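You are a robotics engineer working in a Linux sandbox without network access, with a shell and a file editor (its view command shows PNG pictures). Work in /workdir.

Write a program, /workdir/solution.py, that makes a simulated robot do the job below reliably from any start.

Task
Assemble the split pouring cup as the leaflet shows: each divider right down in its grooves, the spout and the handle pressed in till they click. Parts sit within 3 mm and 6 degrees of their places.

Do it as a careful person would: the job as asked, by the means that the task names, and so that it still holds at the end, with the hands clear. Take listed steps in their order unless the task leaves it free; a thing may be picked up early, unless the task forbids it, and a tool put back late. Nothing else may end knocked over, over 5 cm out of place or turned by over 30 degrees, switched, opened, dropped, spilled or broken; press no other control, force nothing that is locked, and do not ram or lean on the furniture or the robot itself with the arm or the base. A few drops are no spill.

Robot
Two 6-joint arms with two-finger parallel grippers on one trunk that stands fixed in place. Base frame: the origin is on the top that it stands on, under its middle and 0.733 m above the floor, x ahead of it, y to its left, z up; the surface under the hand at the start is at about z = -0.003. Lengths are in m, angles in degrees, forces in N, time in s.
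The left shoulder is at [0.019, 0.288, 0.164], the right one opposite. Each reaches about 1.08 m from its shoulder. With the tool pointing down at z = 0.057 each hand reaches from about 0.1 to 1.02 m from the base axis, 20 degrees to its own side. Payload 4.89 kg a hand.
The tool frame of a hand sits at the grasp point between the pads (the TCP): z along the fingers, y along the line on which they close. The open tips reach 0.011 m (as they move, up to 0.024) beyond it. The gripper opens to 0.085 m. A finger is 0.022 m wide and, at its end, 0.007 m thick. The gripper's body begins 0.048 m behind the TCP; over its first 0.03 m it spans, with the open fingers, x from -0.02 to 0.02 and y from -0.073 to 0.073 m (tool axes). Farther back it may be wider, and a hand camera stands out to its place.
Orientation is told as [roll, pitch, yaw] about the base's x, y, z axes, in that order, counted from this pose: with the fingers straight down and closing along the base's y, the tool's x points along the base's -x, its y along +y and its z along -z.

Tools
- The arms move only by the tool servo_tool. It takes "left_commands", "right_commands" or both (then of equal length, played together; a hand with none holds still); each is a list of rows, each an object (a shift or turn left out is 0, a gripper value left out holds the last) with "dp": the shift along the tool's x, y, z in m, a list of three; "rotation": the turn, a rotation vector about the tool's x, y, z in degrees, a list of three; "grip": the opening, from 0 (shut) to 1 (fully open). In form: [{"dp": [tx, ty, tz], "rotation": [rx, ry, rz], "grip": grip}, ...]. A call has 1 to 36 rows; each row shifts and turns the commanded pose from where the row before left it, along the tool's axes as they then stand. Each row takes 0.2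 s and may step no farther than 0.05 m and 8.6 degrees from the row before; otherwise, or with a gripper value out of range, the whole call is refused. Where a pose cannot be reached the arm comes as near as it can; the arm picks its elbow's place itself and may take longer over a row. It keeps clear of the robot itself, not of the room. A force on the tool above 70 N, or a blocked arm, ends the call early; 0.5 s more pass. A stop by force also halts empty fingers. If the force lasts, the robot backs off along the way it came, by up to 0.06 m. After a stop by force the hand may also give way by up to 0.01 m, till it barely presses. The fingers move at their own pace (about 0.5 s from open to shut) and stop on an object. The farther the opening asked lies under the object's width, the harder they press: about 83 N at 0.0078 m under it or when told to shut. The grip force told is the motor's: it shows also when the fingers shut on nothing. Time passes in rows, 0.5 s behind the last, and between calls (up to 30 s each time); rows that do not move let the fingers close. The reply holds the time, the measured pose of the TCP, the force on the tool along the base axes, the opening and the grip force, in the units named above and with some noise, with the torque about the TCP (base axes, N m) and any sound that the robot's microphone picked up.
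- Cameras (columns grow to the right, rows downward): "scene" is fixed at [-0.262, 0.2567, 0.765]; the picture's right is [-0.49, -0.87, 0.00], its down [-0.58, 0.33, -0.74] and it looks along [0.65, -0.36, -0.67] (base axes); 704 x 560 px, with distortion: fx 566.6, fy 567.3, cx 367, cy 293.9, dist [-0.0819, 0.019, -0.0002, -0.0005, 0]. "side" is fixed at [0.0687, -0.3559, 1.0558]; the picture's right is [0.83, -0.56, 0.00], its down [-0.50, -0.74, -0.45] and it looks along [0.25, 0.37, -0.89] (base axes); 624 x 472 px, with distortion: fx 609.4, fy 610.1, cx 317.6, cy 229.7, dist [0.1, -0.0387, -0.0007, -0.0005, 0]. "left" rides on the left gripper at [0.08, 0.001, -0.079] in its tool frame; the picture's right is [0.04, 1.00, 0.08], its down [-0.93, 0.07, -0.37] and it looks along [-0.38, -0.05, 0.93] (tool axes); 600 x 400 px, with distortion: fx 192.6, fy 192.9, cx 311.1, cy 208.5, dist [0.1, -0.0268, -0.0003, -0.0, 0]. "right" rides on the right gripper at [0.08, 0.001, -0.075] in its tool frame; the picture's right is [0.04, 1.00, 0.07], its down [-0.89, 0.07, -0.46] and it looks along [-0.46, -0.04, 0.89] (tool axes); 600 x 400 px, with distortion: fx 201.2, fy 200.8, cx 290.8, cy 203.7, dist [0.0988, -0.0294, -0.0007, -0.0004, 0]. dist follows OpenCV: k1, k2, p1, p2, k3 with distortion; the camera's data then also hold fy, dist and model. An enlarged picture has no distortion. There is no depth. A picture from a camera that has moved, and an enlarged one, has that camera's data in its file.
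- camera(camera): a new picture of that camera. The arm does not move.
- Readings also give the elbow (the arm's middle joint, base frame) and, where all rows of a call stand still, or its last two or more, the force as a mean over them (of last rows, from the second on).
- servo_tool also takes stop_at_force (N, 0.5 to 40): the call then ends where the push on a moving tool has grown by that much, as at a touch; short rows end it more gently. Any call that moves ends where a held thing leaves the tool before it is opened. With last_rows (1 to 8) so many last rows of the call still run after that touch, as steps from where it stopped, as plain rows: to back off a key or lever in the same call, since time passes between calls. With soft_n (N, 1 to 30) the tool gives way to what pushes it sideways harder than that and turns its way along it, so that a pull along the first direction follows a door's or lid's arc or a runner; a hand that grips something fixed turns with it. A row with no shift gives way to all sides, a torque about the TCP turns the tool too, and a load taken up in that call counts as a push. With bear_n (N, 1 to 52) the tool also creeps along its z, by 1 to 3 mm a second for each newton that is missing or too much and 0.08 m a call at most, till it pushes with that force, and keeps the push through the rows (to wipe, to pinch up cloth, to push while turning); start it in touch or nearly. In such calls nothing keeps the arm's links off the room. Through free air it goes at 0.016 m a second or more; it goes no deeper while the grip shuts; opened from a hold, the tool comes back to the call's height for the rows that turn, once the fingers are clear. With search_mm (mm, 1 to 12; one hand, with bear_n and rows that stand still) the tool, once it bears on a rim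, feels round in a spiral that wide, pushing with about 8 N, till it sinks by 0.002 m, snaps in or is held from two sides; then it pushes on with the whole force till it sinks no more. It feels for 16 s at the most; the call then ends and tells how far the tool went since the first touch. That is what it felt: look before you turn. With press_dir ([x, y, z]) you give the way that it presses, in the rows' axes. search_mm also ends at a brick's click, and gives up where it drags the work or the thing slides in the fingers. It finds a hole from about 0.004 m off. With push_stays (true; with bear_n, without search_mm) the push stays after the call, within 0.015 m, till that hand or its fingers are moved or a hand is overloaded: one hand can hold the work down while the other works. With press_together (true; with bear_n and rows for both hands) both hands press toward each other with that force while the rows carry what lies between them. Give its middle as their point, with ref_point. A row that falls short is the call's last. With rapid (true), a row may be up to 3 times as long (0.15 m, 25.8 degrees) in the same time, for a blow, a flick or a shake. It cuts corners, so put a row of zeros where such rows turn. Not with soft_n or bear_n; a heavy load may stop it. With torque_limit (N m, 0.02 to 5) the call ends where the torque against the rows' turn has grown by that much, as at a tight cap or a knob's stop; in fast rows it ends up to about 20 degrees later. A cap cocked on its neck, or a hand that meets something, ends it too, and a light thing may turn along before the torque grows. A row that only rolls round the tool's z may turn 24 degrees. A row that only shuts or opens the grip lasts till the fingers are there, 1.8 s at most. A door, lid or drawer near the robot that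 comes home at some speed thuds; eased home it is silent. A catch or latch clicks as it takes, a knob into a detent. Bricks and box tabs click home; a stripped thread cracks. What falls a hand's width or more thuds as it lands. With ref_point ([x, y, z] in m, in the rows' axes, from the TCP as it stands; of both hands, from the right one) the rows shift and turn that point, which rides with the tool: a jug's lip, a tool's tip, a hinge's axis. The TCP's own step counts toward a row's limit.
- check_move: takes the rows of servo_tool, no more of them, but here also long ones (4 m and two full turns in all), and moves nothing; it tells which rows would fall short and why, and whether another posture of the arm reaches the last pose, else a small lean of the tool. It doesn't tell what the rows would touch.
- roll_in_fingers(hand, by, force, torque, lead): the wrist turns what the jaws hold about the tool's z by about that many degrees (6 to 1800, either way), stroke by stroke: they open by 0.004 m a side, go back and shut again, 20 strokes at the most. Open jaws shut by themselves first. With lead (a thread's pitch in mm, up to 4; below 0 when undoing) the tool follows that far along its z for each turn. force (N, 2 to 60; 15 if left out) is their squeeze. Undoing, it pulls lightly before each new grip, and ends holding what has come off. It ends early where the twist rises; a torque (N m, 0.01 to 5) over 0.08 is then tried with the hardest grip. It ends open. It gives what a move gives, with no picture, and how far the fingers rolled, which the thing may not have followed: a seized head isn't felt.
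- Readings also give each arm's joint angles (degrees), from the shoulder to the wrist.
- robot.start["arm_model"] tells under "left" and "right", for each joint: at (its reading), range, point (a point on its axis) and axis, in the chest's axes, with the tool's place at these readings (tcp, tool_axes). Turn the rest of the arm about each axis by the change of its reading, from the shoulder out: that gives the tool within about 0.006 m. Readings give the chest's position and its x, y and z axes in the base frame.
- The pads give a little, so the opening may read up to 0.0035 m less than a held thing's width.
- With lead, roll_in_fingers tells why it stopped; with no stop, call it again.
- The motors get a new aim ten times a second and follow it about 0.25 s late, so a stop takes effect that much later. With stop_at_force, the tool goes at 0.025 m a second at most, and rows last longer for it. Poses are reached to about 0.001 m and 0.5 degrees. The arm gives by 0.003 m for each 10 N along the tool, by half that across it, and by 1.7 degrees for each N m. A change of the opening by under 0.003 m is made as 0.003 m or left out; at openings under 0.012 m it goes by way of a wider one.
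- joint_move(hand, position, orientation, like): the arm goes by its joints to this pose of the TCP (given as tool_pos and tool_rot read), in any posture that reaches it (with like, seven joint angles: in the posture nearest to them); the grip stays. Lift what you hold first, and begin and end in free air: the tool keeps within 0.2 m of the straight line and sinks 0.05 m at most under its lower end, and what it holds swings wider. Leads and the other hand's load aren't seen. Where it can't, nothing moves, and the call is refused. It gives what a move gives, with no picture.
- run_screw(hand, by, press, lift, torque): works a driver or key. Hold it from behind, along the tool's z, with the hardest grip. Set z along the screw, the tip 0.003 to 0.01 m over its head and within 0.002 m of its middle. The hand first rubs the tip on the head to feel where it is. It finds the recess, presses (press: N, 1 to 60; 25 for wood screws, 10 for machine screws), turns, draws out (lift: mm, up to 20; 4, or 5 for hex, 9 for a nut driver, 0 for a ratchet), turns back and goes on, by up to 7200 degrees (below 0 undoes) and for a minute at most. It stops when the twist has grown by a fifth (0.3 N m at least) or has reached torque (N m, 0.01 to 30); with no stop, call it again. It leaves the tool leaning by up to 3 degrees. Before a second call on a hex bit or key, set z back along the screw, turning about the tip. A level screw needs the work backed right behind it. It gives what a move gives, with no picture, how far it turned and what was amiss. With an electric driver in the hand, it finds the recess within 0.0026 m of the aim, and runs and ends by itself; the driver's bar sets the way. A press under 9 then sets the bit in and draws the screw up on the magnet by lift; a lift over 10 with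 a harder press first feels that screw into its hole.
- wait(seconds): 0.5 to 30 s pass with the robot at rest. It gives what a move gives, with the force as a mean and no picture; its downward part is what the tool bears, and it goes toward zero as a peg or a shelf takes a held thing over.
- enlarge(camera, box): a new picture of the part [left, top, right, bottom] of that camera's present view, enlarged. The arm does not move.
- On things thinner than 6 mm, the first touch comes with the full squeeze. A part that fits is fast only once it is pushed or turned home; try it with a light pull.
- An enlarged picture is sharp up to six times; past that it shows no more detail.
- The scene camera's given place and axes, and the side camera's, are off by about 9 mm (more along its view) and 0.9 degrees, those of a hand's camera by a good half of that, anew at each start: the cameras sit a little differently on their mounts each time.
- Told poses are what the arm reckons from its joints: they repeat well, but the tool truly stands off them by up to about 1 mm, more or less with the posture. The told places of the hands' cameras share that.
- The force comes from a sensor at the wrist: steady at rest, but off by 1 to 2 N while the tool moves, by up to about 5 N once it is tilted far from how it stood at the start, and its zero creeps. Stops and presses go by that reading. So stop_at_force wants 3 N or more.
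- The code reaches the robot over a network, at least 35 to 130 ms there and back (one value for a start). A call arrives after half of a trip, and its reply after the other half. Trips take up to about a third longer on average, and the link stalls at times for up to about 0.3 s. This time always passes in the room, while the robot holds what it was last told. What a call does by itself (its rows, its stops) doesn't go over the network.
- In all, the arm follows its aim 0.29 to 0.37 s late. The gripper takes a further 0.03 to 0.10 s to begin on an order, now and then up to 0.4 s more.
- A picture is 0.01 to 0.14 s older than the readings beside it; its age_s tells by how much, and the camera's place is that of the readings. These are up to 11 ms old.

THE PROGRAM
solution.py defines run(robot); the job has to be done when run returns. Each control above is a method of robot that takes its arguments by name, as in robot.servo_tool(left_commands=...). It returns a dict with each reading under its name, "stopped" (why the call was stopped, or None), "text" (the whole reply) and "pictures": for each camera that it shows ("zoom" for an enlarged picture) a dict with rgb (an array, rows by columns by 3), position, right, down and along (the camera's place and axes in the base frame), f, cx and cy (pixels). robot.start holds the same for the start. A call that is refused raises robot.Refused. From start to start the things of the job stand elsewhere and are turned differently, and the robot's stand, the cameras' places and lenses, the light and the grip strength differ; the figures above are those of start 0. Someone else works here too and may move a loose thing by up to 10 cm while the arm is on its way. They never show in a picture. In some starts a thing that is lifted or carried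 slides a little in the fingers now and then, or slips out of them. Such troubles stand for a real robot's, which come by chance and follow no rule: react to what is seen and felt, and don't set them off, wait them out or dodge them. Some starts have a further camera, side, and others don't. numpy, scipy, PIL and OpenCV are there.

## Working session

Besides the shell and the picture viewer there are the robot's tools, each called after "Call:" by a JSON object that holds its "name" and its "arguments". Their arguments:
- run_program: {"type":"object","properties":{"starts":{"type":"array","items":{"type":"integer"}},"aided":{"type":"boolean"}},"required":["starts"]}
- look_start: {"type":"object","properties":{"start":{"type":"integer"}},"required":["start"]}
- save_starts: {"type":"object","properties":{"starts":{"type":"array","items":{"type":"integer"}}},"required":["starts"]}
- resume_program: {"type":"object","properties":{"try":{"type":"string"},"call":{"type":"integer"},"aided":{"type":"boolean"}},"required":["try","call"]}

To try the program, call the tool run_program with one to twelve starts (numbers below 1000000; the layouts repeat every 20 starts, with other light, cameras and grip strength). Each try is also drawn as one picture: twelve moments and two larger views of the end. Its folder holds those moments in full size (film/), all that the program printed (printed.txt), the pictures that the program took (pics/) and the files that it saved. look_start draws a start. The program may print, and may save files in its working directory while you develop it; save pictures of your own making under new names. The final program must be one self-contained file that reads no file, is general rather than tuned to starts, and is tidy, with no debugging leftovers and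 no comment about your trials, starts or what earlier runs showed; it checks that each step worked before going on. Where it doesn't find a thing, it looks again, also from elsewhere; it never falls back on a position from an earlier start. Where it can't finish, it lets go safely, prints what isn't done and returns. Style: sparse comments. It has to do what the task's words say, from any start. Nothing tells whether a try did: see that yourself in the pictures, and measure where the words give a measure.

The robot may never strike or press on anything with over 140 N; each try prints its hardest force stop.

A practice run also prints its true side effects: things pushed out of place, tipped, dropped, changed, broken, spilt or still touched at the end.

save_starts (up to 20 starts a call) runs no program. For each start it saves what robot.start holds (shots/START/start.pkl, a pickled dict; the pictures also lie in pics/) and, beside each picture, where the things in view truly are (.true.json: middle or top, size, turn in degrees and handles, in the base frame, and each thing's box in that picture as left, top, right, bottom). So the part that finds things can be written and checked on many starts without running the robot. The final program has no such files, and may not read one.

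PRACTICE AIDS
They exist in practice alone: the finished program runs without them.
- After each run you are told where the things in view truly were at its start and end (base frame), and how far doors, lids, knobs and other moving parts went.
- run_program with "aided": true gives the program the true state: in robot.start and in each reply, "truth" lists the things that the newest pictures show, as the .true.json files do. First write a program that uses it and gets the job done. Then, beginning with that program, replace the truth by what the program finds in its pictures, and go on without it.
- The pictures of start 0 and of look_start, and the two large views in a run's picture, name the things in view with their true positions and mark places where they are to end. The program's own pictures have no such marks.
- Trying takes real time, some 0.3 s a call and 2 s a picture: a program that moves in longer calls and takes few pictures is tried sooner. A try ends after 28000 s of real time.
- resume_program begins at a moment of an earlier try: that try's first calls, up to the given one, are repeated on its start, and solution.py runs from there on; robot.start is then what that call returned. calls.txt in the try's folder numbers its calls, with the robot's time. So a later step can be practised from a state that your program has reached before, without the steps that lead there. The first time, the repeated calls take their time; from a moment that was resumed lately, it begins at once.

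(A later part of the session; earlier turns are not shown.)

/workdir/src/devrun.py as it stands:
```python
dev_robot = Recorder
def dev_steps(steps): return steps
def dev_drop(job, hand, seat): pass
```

```bash
cd /workdir && ls -la . src && wc -l src/* && cat mk.sh && cat src/p1_*.py src/p2_*.py
```

```text
.:
total 312
drwxr-xr-x  9 agent agent  4096 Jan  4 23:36 .
drwxr-xr-x 22 root  root   4096 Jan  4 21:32 ..
drwxr-xr-x  2 agent agent  4096 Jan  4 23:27 __pycache__
-rw-r--r--  1 agent agent  1681 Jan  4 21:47 ba1.py
-rw-r--r--  1 agent agent  3758 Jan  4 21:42 base.py
-rw-r--r--  1 agent agent   320 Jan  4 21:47 cal9.npy
-rw-r--r--  1 agent agent   417 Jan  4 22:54 ed.py
-rw-r--r--  1 agent agent   780 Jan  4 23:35 edge.py
-rw-r--r--  1 agent agent   922 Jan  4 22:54 evalcup.py
-rw-r--r--  1 agent agent  1179 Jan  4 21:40 ex1.py
-rw-r--r--  1 agent agent  2408 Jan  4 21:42 ex2.py
-rw-r--r--  1 agent agent  3263 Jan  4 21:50 ex3.py
-rw-r--r--  1 agent agent  1429 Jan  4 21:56 ex4.py
-rw-r--r--  1 agent agent   821 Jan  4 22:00 ex5.py
-rw-r--r--  1 agent agent   590 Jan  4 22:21 ex6.py
-rw-r--r--  1 agent agent   490 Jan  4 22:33 ex7.py
-rw-r--r--  1 agent agent  8949 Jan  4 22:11 fits.pkl
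-rw-r--r--  1 agent agent  2528 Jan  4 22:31 fitshape.py
-rw-r--r--  1 agent agent  2707 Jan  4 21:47 geo.py
-rw-r--r--  1 agent agent   776 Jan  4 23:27 hm.py
-rw-r--r--  1 agent agent   891 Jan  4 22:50 hole.py
-rw-r--r--  1 agent agent   494 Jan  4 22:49 last.py
-rw-r--r--  1 agent agent   653 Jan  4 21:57 lf.py
-rwxr-xr-x  1 agent agent   384 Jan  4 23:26 lg.sh
-rw-r--r--  1 agent agent   672 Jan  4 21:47 m1.py
-rw-r--r--  1 agent agent  1009 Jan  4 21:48 m2.py
-rw-r--r--  1 agent agent   677 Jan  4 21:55 m3.py
-rwxr-xr-x  1 agent agent   125 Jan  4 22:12 mk.sh
-rw-r--r--  1 agent agent   949 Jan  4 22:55 mkdrop.py
-rw-r--r--  1 agent agent   788 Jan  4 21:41 mont.py
-rw-r--r--  1 agent agent  1949 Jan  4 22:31 off.py
-rw-r--r--  1 agent agent  6145 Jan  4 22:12 old_p5.py
-rw-r--r--  1 agent agent  2666 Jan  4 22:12 old_p6.py
-rw-r--r--  1 agent agent 26172 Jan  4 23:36 old_p6b.py
drwxr-xr-x  2 agent agent  4096 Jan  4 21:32 pics
-rw-r--r--  1 agent agent   347 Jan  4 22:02 rec.py
-rw-r--r--  1 agent agent  1094 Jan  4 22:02 room.py
-rw-r--r--  1 agent agent  1921 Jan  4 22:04 room2.py
drwxr-xr-x 36 agent agent  4096 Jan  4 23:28 runs
drwxr-xr-x 22 agent agent  4096 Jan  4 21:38 shots
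-rw-r--r--  1 agent agent   494 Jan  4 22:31 show.py
-rw-r--r--  1 agent agent  1350 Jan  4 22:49 showcup.py
-rw-r--r--  1 agent agent 67154 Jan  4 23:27 solution.py
drwxr-xr-x  2 agent agent  4096 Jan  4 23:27 src
drwxr-xr-x  3 agent agent  4096 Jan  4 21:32 start0
-rw-r--r--  1 agent agent   399 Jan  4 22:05 t1.py
-rw-r--r--  1 agent agent  1508 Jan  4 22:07 t2.py
-rw-r--r--  1 agent agent  1125 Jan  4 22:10 t3.py
-rw-r--r--  1 agent agent   373 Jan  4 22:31 t4.py
-rw-r--r--  1 agent agent   420 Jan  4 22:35 t5.py
-rw-r--r--  1 agent agent   568 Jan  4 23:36 t6.py
-rw-r--r--  1 agent agent   653 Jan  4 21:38 tl.py
drwxr-xr-x  2 agent agent  4096 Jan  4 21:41 v

src:
total 96
drwxr-xr-x 2 agent agent  4096 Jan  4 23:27 .
drwxr-xr-x 9 agent agent  4096 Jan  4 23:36 ..
-rw-r--r-- 1 agent agent  2221 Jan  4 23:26 dev.py
-rw-r--r-- 1 agent agent  3450 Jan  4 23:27 devexp.py
-rw-r--r-- 1 agent agent    92 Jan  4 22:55 devrun.py
-rw-r--r-- 1 agent agent  2074 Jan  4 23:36 p1_base.py
-rw-r--r-- 1 agent agent  9334 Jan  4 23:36 p2_shapes.py
-rw-r--r-- 1 agent agent  9699 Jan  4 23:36 p3_view.py
-rw-r--r-- 1 agent agent  7301 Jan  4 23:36 p4_parts.py
-rw-r--r-- 1 agent agent  8500 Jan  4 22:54 p5_robot.py
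-rw-r--r-- 1 agent agent 26172 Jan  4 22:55 p6_job.py
   34 src/dev.py
   54 src/devexp.py
    3 src/devrun.py
   93 src/p1_base.py
  188 src/p2_shapes.py
  212 src/p3_view.py
  150 src/p4_parts.py
  180 src/p5_robot.py
  489 src/p6_job.py
 1403 total
#!/bin/bash
cd /workdir; cat src/p[1-9]_*.py src/dev.py ${1:-src/devrun.py} > solution.py; python3 -m py_compile solution.py
"""Assembles the split pouring cup.

Lengths are in mm and angles in degrees. A pose is a 4 x 4 matrix, in the base frame unless named otherwise.
"""
import copy
import itertools
from collections import namedtuple
from functools import cached_property, lru_cache

import cv2
import numpy as np
from numpy.linalg import inv, norm
from scipy.ndimage import label, map_coordinates, minimum_filter
from scipy.optimize import least_squares, minimize
from scipy.spatial import ConvexHull
from scipy.spatial.transform import Rotation

X, Y, Z = np.eye(3)
DOWN = np.diag([-1.0, 1.0, -1.0, 1.0])


class Trouble(Exception):
    """A step didn't work; it may be tried again."""


class CupMoved(Trouble):
    pass


class Lost(Exception):
    """The job can't go on."""


Find = namedtuple("Find", "frame floor views")
Hold = namedtuple("Hold", "kind held")


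def cheapest(options):
    return sorted(options, key=lambda option: option[0])


# ---------------------------------------------------------------- poses

def pose(at=(0, 0, 0), turn=(0, 0, 0)):
    result = np.eye(4)
    result[:3, :3] = cv2.Rodrigues(np.radians(np.asarray(turn, float)))[0]
    result[:3, 3] = at
    return result


def place(frame, points):
    return np.asarray(points, float) @ frame[:3, :3].T + frame[:3, 3]


def from_axes(at, y, z):
    result = pose(at)
    result[:3, :3] = np.stack([np.cross(y, z), y, z], 1)
    return result


def height(frame):
    return frame[2, 3]


def turn_of(frame):
    return Rotation.from_matrix(frame[:3, :3]).as_rotvec(degrees=True)


def unit(vectors):
    return vectors / np.maximum(norm(vectors, axis=-1, keepdims=True), 1e-9)


def heading(vector):
    return np.degrees(np.arctan2(vector[1], vector[0]))


def toward(yaw):
    yaw = np.radians(yaw)
    return np.stack([np.cos(yaw), np.sin(yaw), 0 * yaw], -1)


def angle_between(a, b):
    return np.degrees(np.arccos(np.clip(unit(a) @ unit(b), -1, 1)))


def wrap(angle):
    return (angle + 180) % 360 - 180


def tool_pose(at, yaw, pitch=0):
    return pose(at, yaw * Z) @ pose(turn=pitch * Y) @ DOWN


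# ---------------------------------------------------------------- shapes
# A shape is a list of convex pieces at nominal size; the kit's scale is measured on the cup.
# The cup's frame lies in the middle of its rim, with y toward the handle's socket.

RIM_OUT, RIM_IN, CUP_HEIGHT, CUP_DEPTH = 50.25, 47.45, 76.0, 72.2
SOCKET_DROP, SOCKET_END, SOCKET_HOLE, SOCKET_WALL, SPOUT_SOCKET, HANDLE_SOCKET = 3.6, 66.0, 58.0, 4.05, 12.35, 10.4
GROOVE_PITCH, TAB_TOP, PEG_LENGTH, BOARD_THICKNESS, STAND_HEIGHT = 15.7, 90.3, 19.0, 15.0, 28.0


def box(xs, ys, zs):
    return np.stack(np.meshgrid(xs, ys, zs, indexing="ij"), -1).reshape(-1, 3).astype(float)


def loft(*levels):
    """The hull of centred rectangles, each given as (half length, half width, height)."""
    return np.vstack([box((-x, x), (-y, y), z) for x, y, z in levels])


def rounded_box(xs, ys, zs, cut=1.65):
    spans = np.array([xs, ys, zs], float)
    return np.vstack([box(*(spans + np.outer(1 - axis, (cut, -cut)))) for axis in (X, Y, Z)])


def placed(frame, shape):
    return [place(frame, piece) for piece in shape]


def filled(shape, spacing):
    """Points all through the shape."""
    points = []
    for piece in shape:
        grid = box(*(np.linspace(a, b, int((b - a) / spacing) + 2) for a, b in zip(piece.min(0), piece.max(0))))
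        faces = ConvexHull(piece).equations
        points += [piece, grid[(grid @ faces[:, :3].T + faces[:, 3]).max(1) < 0.1]]
    return np.vstack(points)


def cup_edges():
    """Points on the outline of the cup's bright top faces, and the way into the face from each."""
    ring = toward(np.arange(0, 360, 3.0))
    free = ring[np.abs(ring[:, 0]) > 0.28]
    points, inward = [RIM_OUT * free, RIM_IN * ring], [-free, ring]
    for side, half in ((-1, SPOUT_SOCKET), (1, HANDLE_SOCKET)):
        hole = half - SOCKET_WALL
        across, outside, inside = np.linspace(-0.85, 0.85, 8), np.linspace(53, 65, 10), np.linspace(55.4, 60.3, 8)
        for xs, ys, way in ((half * across, SOCKET_END, -Y), (half, outside, -X), (-half, outside, X),
                            (hole * across, 54.3, -Y), (hole * across, 61.5, Y), (hole, inside, X), (-hole, inside, -X)):
            points.append(box(xs, side * ys, -SOCKET_DROP))
            inward.append(np.tile(way * (1, side, 1), (len(points[-1]), 1)))
    return np.vstack(points), np.vstack(inward)


CUP_POINTS, CUP_INWARD = cup_edges()
CUP_SHAPE = [np.vstack([RIM_OUT * toward(np.arange(0, 360, 15)) - drop * Z for drop in (0, CUP_HEIGHT)]),
             box((-SPOUT_SOCKET, SPOUT_SOCKET), (-SOCKET_END, SOCKET_END), (-28, -SOCKET_DROP))]


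def cup_top():
    points = box(np.arange(-52, 52, 1.5), np.arange(-SOCKET_END, SOCKET_END, 1.5), 0)
    radius = norm(points, axis=1)
    points[:, 2] -= SOCKET_DROP * (radius > RIM_OUT)
    return points[(radius > RIM_IN - 3) & ((radius < RIM_OUT) | (np.abs(points[:, 0]) < SPOUT_SOCKET))]


def tip_reach(opening):
    """How far the finger tips stand beyond the TCP."""
    return np.interp(opening, (0, 15, 38, 50, 65, 75, 85), (24, 24, 23, 21.5, 18.3, 15.2, 11))


def gripper_shape(opening):
    gap, tip = opening / 2, tip_reach(opening)
    pad = box((-11, 11), (gap, gap + 7.5), (tip - 38, tip))
    back = box((-7.5, 7.5), (gap + 7, gap + 14), (tip - 38, tip - 7))
    knuckle = np.vstack([box((-14, 14), (gap, gap + 17), tip - 38), box((-20, 20), (gap, gap + 36), tip - 54)])
    link = np.vstack([box((-20, 20), (gap, gap + 36), tip - 54), box((-20, 20), (gap / 2, 52 + gap / 2), -60)])
    body, camera = box((-38, 38), (-45, 45), (-290, -60)), box((38, 108), (-30, 30), (-110, -70))
    return [piece * (1, side, 1) for side in (-1, 1) for piece in (pad, back, knuckle, link)] + [body, camera]


@lru_cache
def gripper_points(*openings):
    shapes = [gripper_shape(opening) for opening in openings]
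    return np.vstack([filled(shape[:-2], 7) for shape in shapes] + [filled(shapes[0][-2:], 18)])


def clashes(points, width, opening, margin):
    """How many of these points, in the tool's frame, the gripper meets as it closes from opening to width."""
    met = np.zeros(len(points), bool)
    for shut, wide in zip(gripper_shape(width + 2 * margin + 1), gripper_shape(opening)):
        swept = np.vstack([shut, wide])
        met |= ((points > swept.min(0) - margin) & (points < swept.max(0) + margin)).all(1)
    return met.sum()


# ---------------------------------------------------------------- the kit

Colour = namedtuple("Colour", "hues channels vivid")
YELLOW, BLUE = Colour((24, 90), "gb", (0.34, 0.6)), Colour((200, 270), "br", (0.25, 0.25))
RED, GREEN = Colour((-50, 28), "rg", (0.44, 0.55)), Colour((110, 199), "gr", (0.25, 0.25))

# A place to pinch a part: the fingers close along across, come along way, and reach past the point by a depth.
Pinch = namedtuple("Pinch", "point across way width depths leans")


class Grip:
    """One way to hold a part, as the tool's pose in the part's frame."""

    def __init__(self, pinch, scale, depth, lean, roll):
        self.width = scale * pinch.width
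        self.opening = min(self.width + 12, 85)
        self.cost = 4 * (pinch.depths[0] - depth) + 15 * abs(lean) / max(*pinch.leans, 1)
        frame = from_axes(scale * np.array(pinch.point), pinch.across, pinch.way)
        self.tool = frame @ pose(turn=lean * Y) @ pose((depth - tip_reach(self.width)) * Z, roll * Z)


class Kind:
    """A kind of part. It goes in along its -z, held by the first pinch; the others serve to pick it up."""

    def __init__(self, name, scale, shape, colour, pinches, depth, crown):
        self.name, self.colour, self.vivid = name, colour, colour and colour.vivid[0]
        self.is_divider = "divider" in name
        self.depth, self.crown = scale * depth, scale * np.array(crown)
        self.shape = [scale * piece for piece in shape]
        self.corners, self.points = np.vstack(self.shape), filled(self.shape, 4)
        self.middle = (self.corners.min(0) + self.corners.max(0)) / 2
        grips = [[Grip(pinch, scale, *way) for way in itertools.product(pinch.depths, pinch.leans, (0, 180))]
                 for pinch in pinches]
        self.grips = grips[0]
        self.spare_grips = [grip for grip in itertools.chain(*grips[1:])
                            if not clashes(place(inv(grip.tool), self.points), grip.width, grip.opening, 0.5)]

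    def nudge(self, x):
        return pose(self.middle + x[:3], x[3:]) @ pose(-self.middle)


def divider(name, scale, width, colour):
    half = width / 2
    shape = [loft((half - 3, 0.5, 0), (half, 1.2, 3.3), (half, 1.2, CUP_DEPTH)),
             loft((15.1, 1.2, CUP_DEPTH - 1), (13.2, 1.2, TAB_TOP - 2.8), (10.8, 1.2, TAB_TOP))]
    leans = (-50, -25, 0, 25, 50)
    pinches = [Pinch((0, 0, 83), Y, -Z, 2.4, (8.5, 0), (-15, 0, 15)), Pinch((0, 0, 6), Y, Z, 2.4, (12,), leans)]
    for side in (-1, 1):
        pinches += [Pinch((side * (half - 6), 0, z), Y, -side * X, 2.4, (12,), leans) for z in (10, 30, 50)]
        pinches += [Pinch((x * end, 0, CUP_DEPTH / 2), Z, side * Y, CUP_DEPTH, (16, 11, 6), (-20, 0, 20))
                    for x in (29, 38) for end in (-1, 1) if x < half]
        if width < 72:
            pinches += [Pinch((0, 0, z), X, side * Y, width, (16, 11, 6), (-20, 0, 20)) for z in (14, 36, 58)]
    return Kind(f"{name} divider", scale, shape, colour, pinches, CUP_DEPTH, (0, 0, TAB_TOP))


def peg(half):
    return loft((1.5, half - 1.3, -PEG_LENGTH), (2.8, half, 2.5 - PEG_LENGTH), (2.8, half, 1))


def spout(scale):
    rear, knee, nose = (-7, 18.95, 17), (11.45, 18.95, 17), (32.1, 7.6, 7.5)
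    floor = np.vstack([box(x, (-y, y), (0, 3.65)) for x, y, _ in (rear, knee, nose)])
    walls = [np.vstack([box(x, (side * y, side * (y - 2.8)), (1, z)) for x, y, z in ends])
             for side in (-1, 1) for ends in ((rear, knee), (knee, nose))]
    pinches = [Pinch((2, 0, 10.5), Y, -Z, 37.9, (6,), (-15, 0, 15))]
    pinches += [Pinch((0, 0, -14), across, Z, width, (5, 2), range(-90, 91, 15))
                for across, width in ((X, 5.6), (Y, 15.1))]
    return Kind("spout", scale, [peg(7.55), floor] + walls, GREEN, pinches, PEG_LENGTH, (2, 0, 3.65))


def handle(scale):
    shape = [peg(5.75), rounded_box((-5.35, 39.6), (-7.45, 7.45), (0, 12)),
             rounded_box((28.6, 39.6), (-7.45, 7.45), (-54.85, 12))]
    pinches = [Pinch((10, 0, 6.5), Y, -Z, 14.9, (4.5,), (-15, 0, 15))]
    pinches += [Pinch((34.1, 0, z), across, Z, width, (5, 2), range(-135, 136, 15))
                for across, width in ((X, 11), (Y, 14.9)) for z in (-30, -46)]
    return Kind("handle", scale, shape, None, pinches, PEG_LENGTH, (2, 0, 12))


SOCKET_PINCH = Pinch((0, SOCKET_END - 3, -10), X, -Z, 2 * HANDLE_SOCKET, (6,), (0,))


def leaflet_steps(scale):
    """The parts in the leaflet's order, each with its seat in the cup's frame."""
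    steps = []
    for kind, grooves in ((divider("wide", scale, 94.3, YELLOW), (0,)),
                          (divider("medium", scale, 87.4, BLUE), (-1, 1)),
                          (divider("narrow", scale, 67.4, RED), (-2, 2))):
        steps += [(kind, pose(scale * (groove * GROOVE_PITCH * X - CUP_DEPTH * Z), 90 * Z)) for groove in grooves]
    return steps + [(kind, pose(scale * (side * SOCKET_HOLE * Y - SOCKET_DROP * Z), side * 90 * Z))
                    for kind, side in ((spout(scale), -1), (handle(scale), 1))]
```

```bash
cd /workdir && cat src/p3_*.py
```

```text
# ---------------------------------------------------------------- pictures

def camera_pose(picture):
    frame = pose(1000 * np.asarray(picture["position"]))
    axes = np.stack([picture["right"], picture["down"], picture["along"]], 1)
    frame[:3, :3] = Rotation.from_matrix(axes).as_matrix()
    return frame


def sample(image, pixels):
    return map_coordinates(image, [pixels[..., 1], pixels[..., 0]], order=1, cval=np.nan)


class View:
    """An enlarged picture of a hand camera."""

    def __init__(self, picture, hand):
        self.hand = hand
        self.told = camera_pose(picture)
        self.f = picture["f"]
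        self.centre = np.array([picture["cx"], picture["cy"]]) - 0.5
        self.rgb = cv2.GaussianBlur(np.asarray(picture["rgb"], np.float32), (0, 0), 0.8)
        self.size = np.array(self.rgb.shape[1::-1])
        self.grey = self.rgb.mean(2)
        self.hidden = np.zeros_like(self.grey)
        self.tints = {}

    @cached_property
    def balanced(self):
        """The colours, with the grey board at (1, 1, 1)."""
        return (self.rgb / self.hand.white).astype(np.float32)

    @cached_property
    def hsv(self):
        return cv2.split(cv2.cvtColor(self.balanced, cv2.COLOR_RGB2HSV))

    @property
    def pose(self):
        return pose(self.hand.offset) @ self.told @ self.hand.camera_error

    def project(self, points):
        local = place(inv(self.pose), points)
        return self.f * local[..., :2] / np.maximum(local[..., 2:], 5) + self.centre

    def colours(self, pixels):
        return np.stack([sample(self.rgb[..., i], pixels) for i in range(3)], -1)

    def pixel_size(self, points):
        return place(inv(self.pose), points)[..., 2] / self.f

    def hiding(self, pieces, margin=5):
        """The same view, with what these pieces may cover marked as hidden."""
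        view = copy.copy(self)
        view.hidden = np.maximum(self.hidden, cover(self, pieces, margin))
        return view


def peaks(scores, steps):
    """For each row: where it peaks, to a fraction of a step, and how high (0 if it has no peak)."""
    scores = np.nan_to_num(scores)
    rows, best = np.arange(len(scores)), scores[:, 1:-1].argmax(1) + 1
    before, top, after = (scores[rows, best + i] for i in (-1, 0, 1))
    fraction = np.clip((after - before) / np.maximum(2 * top - before - after, 1e-9) / 2, -0.5, 0.5)
    return steps[best] + fraction * (steps[1] - steps[0]), np.where(top >= np.maximum(before, after), top, 0)


class Edges:
    """Points of a model, matched with the edges that one view shows for them."""

    def __init__(self, view, points, pixels, normals, found):
        self.view, self.sought = view, len(found)
        self.points, self.pixels, self.normals = points[found], pixels[found], normals[found]

    def gaps(self, frame, scale=1.0):
        points = place(frame, scale * self.points)
        return ((self.view.project(points) - self.pixels) * self.normals).sum(1) * self.view.pixel_size(points)

    def share(self, frame, scale=1.0, within=0.6):
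        """The share of the sought points that lie on an edge."""
        return (np.abs(self.gaps(frame, scale)) < within).sum() / max(self.sought, 20)


def soften(gaps, width):
    """Residuals whose squares add up to a loss that shrugs off outliers."""
    return np.sign(gaps) * width * np.sqrt(np.log1p((gaps / width) ** 2))


def draw(image, pixel_sets):
    for pixels in pixel_sets:
        corners = np.clip(8 * pixels, -30000, 30000).astype(np.int32)
        cv2.fillConvexPoly(image, cv2.convexHull(corners), 1, shift=3)
    return image


def cover(view, pieces, margin):
    mask = draw(np.zeros(view.grey.shape, np.uint8), [view.project(piece) for piece in pieces])
    return cv2.dilate(mask, np.ones((2 * margin + 1,) * 2, np.uint8)).astype(np.float32)


# ---------------------------------------------------------------- seeing the cup

def find_ring(view, middle, reach, step):
    """The best thin bright ring of about the rim's size, level with middle: (score up to 1, centre, radius)."""
    kernel_half = int(60 / step)
    half = int(reach / step) + kernel_half
    xs, ys = np.meshgrid(*[np.arange(-half, half + 1) * step] * 2)
    pixels = view.project(middle + np.stack([xs, ys, 0 * xs], -1)).astype(np.float32)
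    flat = cv2.remap(np.log(view.rgb.min(2) + 30), pixels, None, cv2.INTER_LINEAR, borderMode=cv2.BORDER_REPLICATE)
    ridge = cv2.GaussianBlur(flat, (0, 0), 0.6 / step) - cv2.GaussianBlur(flat, (0, 0), 2.5 / step)
    ridge = np.clip(ridge / 0.04, -1, 1)
    inner = slice(half - kernel_half, half + kernel_half + 1)
    distance = np.hypot(xs, ys)[inner, inner]
    rings = []
    for radius in np.arange(41, 59, step / 2):
        kernel = (np.abs(distance - radius) < 0.9).astype(np.float32)
        _, score, _, at = cv2.minMaxLoc(cv2.matchTemplate(ridge, kernel / kernel.sum(), cv2.TM_CCORR))
        rings.append((score, middle + np.append(np.array(at) - half + kernel_half, 0) * step, radius))
    return max(rings, key=lambda ring: ring[0])


def cup_normals(view, frame, scale):
    pixels = view.project(place(frame, scale * CUP_POINTS))
    along, inward = (view.project(place(frame, scale * CUP_POINTS + 0.1 * way)) - pixels
                     for way in (np.cross(CUP_INWARD, Z), CUP_INWARD))
    normals = unit(along[:, ::-1] * (1, -1))
    return pixels, normals * np.sign((normals * inward).sum(1, keepdims=True))


def match_cup(view, frame, scale, reach):
    pixels, normals = cup_normals(view, frame, scale)
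    reach = max(reach / view.pixel_size(frame[:3, 3]), 1.5)
    steps = np.arange(-reach - 1, reach + 1.01, 0.5)
    profiles = sample(view.grey, pixels[:, None] + steps[:, None] * normals[:, None])
    offsets, strength = peaks(profiles[:, 2:] - profiles[:, :-2], steps[1:-1])
    seen = np.isfinite(profiles).all(1) & (sample(view.hidden, pixels) == 0)
    pixels = pixels + offsets[:, None] * normals
    return Edges(view, CUP_POINTS[seen], pixels[seen], normals[seen], strength[seen] > 2.5)


def find_cup_turn(views, frames, scales, turns):
    """The turn of these frames, one for each view, at which the outlines of the two unlike sockets fit best."""
    sockets = CUP_POINTS[:, 2] < 0

    def contrast(turn):
        total = 0
        for view, frame, scale in zip(views, frames, scales):
            frame = frame @ pose(turn=turn * Z)
            inside, outside = (view.project(place(frame, scale * (CUP_POINTS + way * CUP_INWARD)[sockets]))
                               for way in (0.9, -0.9))
            steps = sample(view.grey, inside) - sample(view.grey, outside)
            total += np.nansum(np.clip(steps, -12, 12) * (1 - sample(view.hidden, inside)))
        return total

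    return max(turns, key=contrast)


def fit_cup(views, frame, scale, reaches, axes):
    """Shifts the cup onto its edges and turns it about these axes: (pose, the least share of edges met in a view)."""
    for reach in reaches:
        matches = [match_cup(view, frame, scale, reach) for view in views]

        def residuals(x):
            trial = frame @ pose(x[:3], x[3:] * axes)
            return np.concatenate([soften(m.gaps(trial, scale), reach / 5) for m in matches] + [0.05 * x])

        x = least_squares(residuals, np.zeros(6), max_nfev=20).x
        frame = frame @ pose(x[:3], x[3:] * axes)
    return frame, min(m.share(frame, scale) for m in matches)


def track_cup(views, upright, scale, turning):
    """Finds the cup near this pose, standing or tipped on its foot's edge: (pose, share of edges met)."""
    cup, share = fit_cup(views, upright, scale, (3, 1.5, 0.8), 0)
    if share < 0.75:
        feet = [upright @ pose(scale * (RIM_OUT * toward(yaw) - CUP_HEIGHT * Z), yaw * Z) for yaw in range(0, 360, 45)]
        guesses = [foot @ pose((-lean / 2, 0, 0), lean * Y) @ inv(foot) @ upright for foot in feet for lean in (4, 9)]
        tipped = max((fit_cup(views, guess, scale, (4, 2.5, 1.5, 0.8), X + Y) for guess in guesses), key=lambda fit: fit[1])
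        if tipped[1] > share + 0.15:
            cup, share = tipped
    if turning:
        turn = find_cup_turn(views, [cup] * len(views), [scale] * len(views), np.arange(-25, 25, 0.5))
        return fit_cup(views, cup @ pose(turn=turn * Z), scale, (1.5, 0.8), Z)
    return cup, share


def calibrate(hands, views, rings):
    """Fits the cup together with the errors of both hands and their cameras: (pose, scale, share of edges met)."""
    _, centres, radii = zip(*rings)
    scales = 2 * np.array(radii) / (RIM_OUT + RIM_IN)
    yaw = find_cup_turn(views, [pose(centre) for centre in centres], scales, np.arange(-180, 180, 0.5))
    matches = [match_cup(view, fit_cup([view], pose(centre, yaw * Z), scale, (1.5, 0.8), Z)[0], scale, 0.8)
               for view, centre, scale in zip(views, centres, scales)]

    def unpack(x):
        for hand, error in zip(hands, (x[:6], x[6:12])):
            hand.camera_error, hand.offset = pose(error[:3], error[3:]), hand.side * x[12:15]
        return pose(x[15:18], x[18] * Z), x[19] / 100

    def residuals(x):
        frame, scale = unpack(x)
        spread = np.array([5, 5, 5, 0.5, 0.5, 0.5] * 2 + [0.5] * 3)
        return np.concatenate([soften(m.gaps(frame, scale), 0.3) for m in matches] + [x[:15] / spread])

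    x = np.concatenate([np.zeros(15), np.mean(centres, 0), [yaw, 100]])
    x = least_squares(lambda x: np.concatenate([m.gaps(*unpack(x)) for m in matches] + [x[:15] / 5]), x).x
    for _ in range(2):
        x = least_squares(residuals, x, max_nfev=30).x
        frame, scale = unpack(x)
        matches = [match_cup(view, frame, scale, 0.8) for view in views]
    return frame, scale, np.mean([m.share(frame, scale) for m in matches])
```

```bash
cd /workdir && cat src/p4_*.py src/p5_*.py
```

```text
# ---------------------------------------------------------------- seeing the parts

def ramp(values, zero, one):
    return np.clip((values - zero) / (one - zero), 0, 1)


def purity(view, colour):
    hue, _, value = view.hsv
    strong, weak = (view.balanced[..., "rgb".index(channel)] for channel in colour.channels)
    off = np.abs(wrap(hue - np.mean(colour.hues))) - np.ptp(colour.hues) / 2
    return ramp(off, 3, -3) * (strong - weak) / (value + 0.02)


def likeness(view, kind):
    """How much each pixel looks like this kind of part, from 0 to 1."""
    key = kind.name, kind.vivid
    if key not in view.tints:
        _, saturation, value = view.hsv
        if kind.colour:
            tint = ramp(purity(view, kind.colour) * np.maximum(value, 1) ** 1.5, kind.vivid - 0.14, kind.vivid)
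        else:
            tint = ramp(np.log(value + 0.05), 0.15, -1) * ramp(saturation, 0.4, 0.15)
        view.tints[key] = tint.astype(np.float32)
    return view.tints[key]


def tune_colour(views, kind):
    """Asks for as pure a colour as the part shows, which keeps wood from passing for yellow or red."""
    if kind.colour:
        shown = max(np.percentile(purity(view, kind.colour), 96) for view in views)
        kind.vivid = np.clip(0.78 * shown, *kind.colour.vivid)


def things_in(view):
    _, saturation, value = view.hsv
    return ((saturation > 0.2) | (value < 0.5)).astype(np.uint8)


def votes(views, ballots, points):
    """For each point, the sum over the views of what their ballot images hold at it."""
    return sum(np.nan_to_num(sample(ballot * (1 - view.hidden), view.project(points)))
               for view, ballot in zip(views, ballots))


def spot_parts(views, kind, grid):
    """The lumps of grid points that look like this kind from several sides: (weight, middle, top) of each."""
    ballots = []
    for view in views:
        like = likeness(view, kind)
        labels = cv2.connectedComponents(cv2.dilate((like > 0.4).astype(np.uint8), None))[1]
        room = np.isin(labels, np.concatenate([labels[0], labels[-1], labels[:, 0], labels[:, -1]]))
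        bare = cv2.dilate(things_in(view), None, iterations=3) == 0
        ballots.append(cv2.dilate(like * ~room, None) - bare)
    tally = votes(views, ballots, grid)
    labels = label(tally > 1.6)[0]
    points, weights, labels = grid[labels > 0], tally[labels > 0], labels[labels > 0]
    lumps = [labels == number for number in np.flatnonzero(np.bincount(labels) > 25)]
    return [(weights[i].sum(), np.average(points[i], 0, weights[i] ** 2), points[i, 2].max()) for i in lumps]


def spot_obstacles(views, board, part, grid):
    """The grid points at which something other than the part stands out against the board."""
    ballots = [(4.0 * things_in(view) - 3) * cover(view, [board], 0) * (1 - cover(view, part, 2)) for view in views]
    labels = label(votes(views, ballots, grid) > 2.5)[0]
    return grid[(labels > 0) & (np.bincount(labels.ravel()) > 40)[labels]]


def match_roughly(views, kind, guesses, floor):
    """The poses near the guesses whose silhouettes cover the most of the part's colour, best first."""
    worths = []
    for view in views:
        like = likeness(view, kind)
        worth = like - (1 - like) * (0.3 + 0.7 * ramp(view.hsv[1], 0.3, 0.15))
        if not kind.colour:  # a sharp outline tells a dark part from its shadow
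            worth += 10 * (like - cv2.GaussianBlur(like, (0, 0), 8))
        worths.append(cv2.resize(worth * (1 - view.hidden), None, fx=1 / 3, fy=1 / 3, interpolation=cv2.INTER_AREA))
    cuts = np.cumsum([len(piece) for piece in kind.shape])[:-1]

    def cost(x, frame):
        points, total = place(frame @ kind.nudge(x), kind.corners), 0
        points[:, 2] = np.maximum(points[:, 2], floor)
        for view, worth in zip(views, worths):
            mask = draw(np.zeros(worth.shape, np.uint8), np.split((view.project(points) - 1) / 3, cuts))
            total -= worth[mask > 0].sum()
        return total

    def improve(frame, step, tries):
        simplex = np.vstack([np.zeros(6), step * np.diag([1, 1, 1, 2, 2, 2])])
        best = minimize(cost, np.zeros(6), (frame,), "Nelder-Mead",
                        options={"initial_simplex": simplex, "maxfev": tries, "xatol": 0.3, "fatol": 5})
        return best.fun, frame @ kind.nudge(best.x)

    for step, tries, keep in ((8, 100, 8), (-5, 250, 5), (3, 200, 4)):
        guesses = [frame for _, frame in cheapest(improve(frame, step, tries) for frame in guesses)[:keep]]
    return guesses


def match_part(view, kind, frame, reach, floor):
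    points, ways = [], []
    for piece in kind.shape:
        hull = piece[cv2.convexHull(view.project(place(frame, piece)).astype(np.float32), returnPoints=False)[:, 0]]
        for a, b in zip(hull, np.roll(hull, -1, 0)):
            count = int(norm(b - a) / 1.5)
            points += [a + (b - a) * (i + 0.5) / count for i in range(count)]
            ways += [unit(b - a)] * count
    points = np.array(points)
    pixels = view.project(place(frame, points))
    normals = unit((view.project(place(frame, points + 0.1 * np.array(ways))) - pixels)[:, ::-1] * (1, -1))
    seen = sample(cover(view, placed(frame, kind.shape), 0), pixels + 2.5 * normals) < 0.5
    seen &= (sample(view.hidden, pixels) == 0) & (place(frame, points)[:, 2] > floor)
    points, pixels, normals = points[seen], pixels[seen], normals[seen]
    reach = np.clip(reach / view.pixel_size(place(frame, kind.middle)), 1.5, 60)
    steps = np.arange(-reach - 3.5, reach + 3.51, 0.5)
    line = pixels[:, None] + steps[:, None] * normals[:, None]
    colours, like = view.colours(line), sample(likeness(view, kind), line)
    change = norm(colours[:, 7:-5] - colours[:, 5:-7], axis=-1)
    offsets, strength = peaks(change * ramp(like[:, :-12] - like[:, 12:], 0, 0.3), steps[6:-6])
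    return Edges(view, points, pixels + offsets[:, None] * normals, normals, strength > 1.5)


def fit_part(views, kind, frame, floor):
    """Moves the part onto its outlines above the floor: (pose, the share of them met in each view)."""
    for reach in (4, 2.5, 1.5, 1):
        matches = [match_part(view, kind, frame, reach, floor) for view in views]

        def residuals(x):
            return np.concatenate([soften(m.gaps(frame @ kind.nudge(x)), reach / 4) for m in matches] + [0.05 * x])

        frame = frame @ kind.nudge(least_squares(residuals, np.zeros(6), max_nfev=20).x)
    return frame, np.array([m.share(frame) for m in matches])


def locate_part(views, kind, guesses, floor=-np.inf):
    starts = match_roughly(views, kind, guesses, floor) + guesses[:1]
    return max((fit_part(views, kind, frame, floor) for frame in starts), key=lambda fit: fit[1].mean())


def standing_guesses(kind, middle):
    yaws = range(0, 180, 20) if kind.is_divider else range(0, 360, 45)
    return [pose(middle, yaw * Z) @ pose(-kind.middle) for yaw in yaws]


def lying_guesses(kind, middle):
    falls = (90 * X, 45 * X, 135 * X) if kind.is_divider else (90 * X, -90 * X, 180 * X, 90 * Y, -90 * Y, 0 * Y)
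    turns = [pose(turn=fall) for fall in falls]
    if kind.is_divider:
        turns += [pose(turn=lean * X) @ pose(turn=90 * Y) for lean in (-45, 45)]
    return [pose(middle, yaw * Z) @ turn @ pose(-kind.middle) for turn in turns for yaw in range(0, 360, 36)]


# ---------------------------------------------------------------- the robot

UPPER_ARM, FOREARM, WRIST_ASIDE, WRIST_AHEAD, WRIST_TO_TCP = 425.0, 392.0, 133.3, 100.0, 242.4


class Hand:
    def __init__(self, rig, name, side):
        self.rig, self.name, self.side = rig, name, side
        self.offset, self.camera_error, self.white = np.zeros(3), np.eye(4), np.ones(3)
        self.base = 1000 * np.add(rig.robot.start["arm_model"][name]["point"][0], rig.readings["chest position"])
        self.lens = rig.robot.camera(camera=name)["pictures"][name]
        self.mount = inv(self.told) @ camera_pose(self.lens)
        self.aim, self.holding = self.told, None

    def reading(self, what):
        return np.array(self.rig.readings[f"{self.name}_{what}"], float)

    @property
    def told(self):
        frame = pose(1000 * self.reading("tool_pos"))
        frame[:3, :3] = Rotation.from_euler("xyz", self.reading("tool_rot"), degrees=True).as_matrix()
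        return frame @ DOWN

    @property
    def pose(self):
        return pose(self.offset) @ self.told

    @property
    def opening(self):
        return 1000 * float(self.reading("gripper_width"))

    @property
    def force(self):
        return self.reading("force")

    @property
    def shortfall(self):
        """How far the tool is off its aim, beyond what the force on it explains; a degree counts as 2 mm."""
        error = inv(self.aim) @ self.told
        return max(norm(error[:3, 3]), 2 * norm(turn_of(error))) - norm(self.force)

    @property
    def pieces(self):
        return placed(self.pose, gripper_shape(self.opening))

    def elbow(self, tool):
        """Where the elbow stands from the arm's base at this tool pose; None if that is out of easy reach."""
        way = place(tool, -WRIST_TO_TCP * Z) - self.base
        ahead = toward(heading(way) + self.side * np.degrees(np.arcsin(min(WRIST_ASIDE / norm(way[:2]), 1))))
        way -= WRIST_AHEAD * unit(np.cross(tool[:3, 2], np.cross(Z, ahead)))
        span = np.hypot(way @ ahead, way[2])
        if not 230 < span < UPPER_ARM + FOREARM - 25:
            return None
        rise = np.arctan2(way[2], way @ ahead) + np.arccos(
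            (UPPER_ARM ** 2 + span ** 2 - FOREARM ** 2) / (2 * UPPER_ARM * span))
        return UPPER_ARM * (np.cos(rise) * ahead + np.sin(rise) * Z)

    def yaw_and_lean(self, frame):
        """Splits a tool pose into a yaw within the wrist's range and the lean that follows it."""
        upright = frame @ DOWN
        yaw = heading((upright[0, 0] + upright[1, 1], upright[1, 0] - upright[0, 1]))
        yaw = wrap(yaw + 40 * self.side) - 40 * self.side
        return yaw, turn_of(pose(turn=-yaw * Z) @ upright)

    def route(self, goals, step):
        """The told poses, one a row, that lead through the goals."""
        route = [self.aim]
        for goal in goals:
            start, goal = route[-1], pose(-self.offset) @ goal
            (yaw0, lean0), (yaw1, lean1) = self.yaw_and_lean(start), self.yaw_and_lean(goal)
            way = goal[:3, 3] - start[:3, 3]
            for count in itertools.count(int(max(norm(way) / step, abs(yaw1 - yaw0) / 8.4)) + 1):
                leg = [pose(start[:3, 3] + t * way, (yaw0 + t * (yaw1 - yaw0)) * Z)
                       @ pose(turn=lean0 + t * (lean1 - lean0)) @ DOWN for t in np.linspace(0, 1, count + 1)]
                if all(norm(turn_of(inv(a) @ b)) < 8.5 for a, b in zip(leg, leg[1:])):
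                    break
            route += leg[1:]
        return route

    def move(self, *goals, **options):
        return self.rig.move({self: goals}, **options)

    def settle(self, goal):
        """Goes to the goal and works off what the arm falls short of it."""
        self.move(goal, step=15)
        for _ in range(3):
            error = inv(self.aim) @ self.told
            if norm(error[:3, 3]) < 0.7 and norm(turn_of(error)) < 0.3:
                return
            self.aim = self.aim @ pose(0.7 * error[:3, 3], 0.7 * turn_of(error))
            self.move(goal)

    def grip(self, opening):
        self.rig.servo(**{f"{self.name}_commands": [{"grip": float(np.clip(opening / 85, 0, 1))}, {}, {}]})

    def looking_from(self, point, yaw, pitch=0):
        """The tool pose that puts the camera at this point."""
        frame = tool_pose(point, yaw, pitch)
        return frame @ pose(-self.mount[:3, 3])

    def look(self, points=None, margin=0):
        """An enlarged view of the points with a margin round them, or the camera's whole view."""
        size = np.array(np.shape(self.lens["rgb"])[1::-1])
        low, high = np.zeros(2), size
        if points is not None:
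            local = place(inv(self.pose @ self.mount @ self.camera_error), points)
            local = np.vstack([local + margin * way for way in (X, -X, Y, -Y)])
            flat = np.clip(local[:, :2] / np.maximum(local[:, 2:], 20), -1.6, 1.6)
            square = np.minimum((flat ** 2).sum(1, keepdims=True), 3)
            k1, k2 = self.lens.get("dist", (0, 0))[:2]
            pixels = self.lens["f"] * flat * (1 + k1 * square + k2 * square ** 2) + (self.lens["cx"], self.lens["cy"])
            low = np.clip(pixels.min(0), 0, size - 60)
            high = np.clip(pixels.max(0), low + 60, size)
        reply = self.rig.robot.enlarge(camera=self.name, box=[int(v) for v in (*low, *high)])
        view = View(reply["pictures"]["zoom"], self)
        pieces = self.pieces[:-2] + self.rig.other(self).pieces
        return view.hiding([piece for piece in pieces if place(inv(view.pose), piece)[:, 2].min() > 10], 6)


def rows_along(route):
    steps = [inv(a) @ b for a, b in zip(route, route[1:])]
    return [{"dp": (step[:3, 3] / 1000).tolist(), "rotation": turn_of(step).tolist()} for step in steps]


class Rig:
    def __init__(self, robot):
        self.robot, self.readings, self.clicked = robot, robot.wait(seconds=0.5), False
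        self.hands = Hand(self, "left", 1), Hand(self, "right", -1)

    def other(self, hand):
        return self.hands[hand is self.hands[0]]

    def servo(self, **arguments):
        self.readings = self.robot.servo_tool(**arguments)
        self.clicked |= any(sound in str(self.readings.get("heard")) for sound in ("snap", "click"))
        return self.readings["stopped"]

    @staticmethod
    def routes(goals, step):
        routes = {hand: hand.route(way, step) for hand, way in goals.items()}
        count = max(len(route) for route in routes.values()) + 1
        return {hand: route + route[-1:] * (count - len(route)) for hand, route in routes.items()}, count

    def can_move(self, goals):
        routes, count = self.routes(goals, 45)
        picks = np.linspace(0, count - 1, min(count, 37)).round().astype(int)
        reply = self.robot.check_move(**{f"{hand.name}_commands": rows_along([route[i] for i in picks])
                                         for hand, route in routes.items()})
        return "fall short" not in reply["text"]

    def follow(self, goals, step, opening, touch):
        routes, count = self.routes(goals, step)
        for first in range(0, count - 1, 36):
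            arguments = {"stop_at_force": touch} if touch else {}
            for hand, route in routes.items():
                leg = route[first:first + 37]
                arguments[f"{hand.name}_commands"] = rows = rows_along(leg)
                if opening is not None:
                    rows[0]["grip"] = float(np.clip(opening / 85, 0, 1))
            stopped = self.servo(**arguments)
            for hand, route in routes.items():
                hand.aim = route[first:first + 37][-1]
            shortfall = max(hand.shortfall for hand in routes)
            if stopped or shortfall > 4:
                for hand in routes:
                    hand.aim = hand.told
                return stopped, shortfall
        return None, 0

    def move(self, goals, step=45, opening=None, touch=None, leeway=0):
        """Takes each hand through its goals. With touch it feels its way, and tells whether it met that force."""
        stopped, shortfall = self.follow(goals, step, opening, touch)
        if not stopped and 0 < shortfall < 40:
            log('SHORT', shortfall)
            stopped, shortfall = self.follow({hand: way[-1:] for hand, way in goals.items()}, step, None, touch)
        if stopped and touch and "force" in stopped:
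            return True
        if stopped or shortfall > leeway:
            raise Trouble(stopped or "an arm fell short of its aim")
        return False
```

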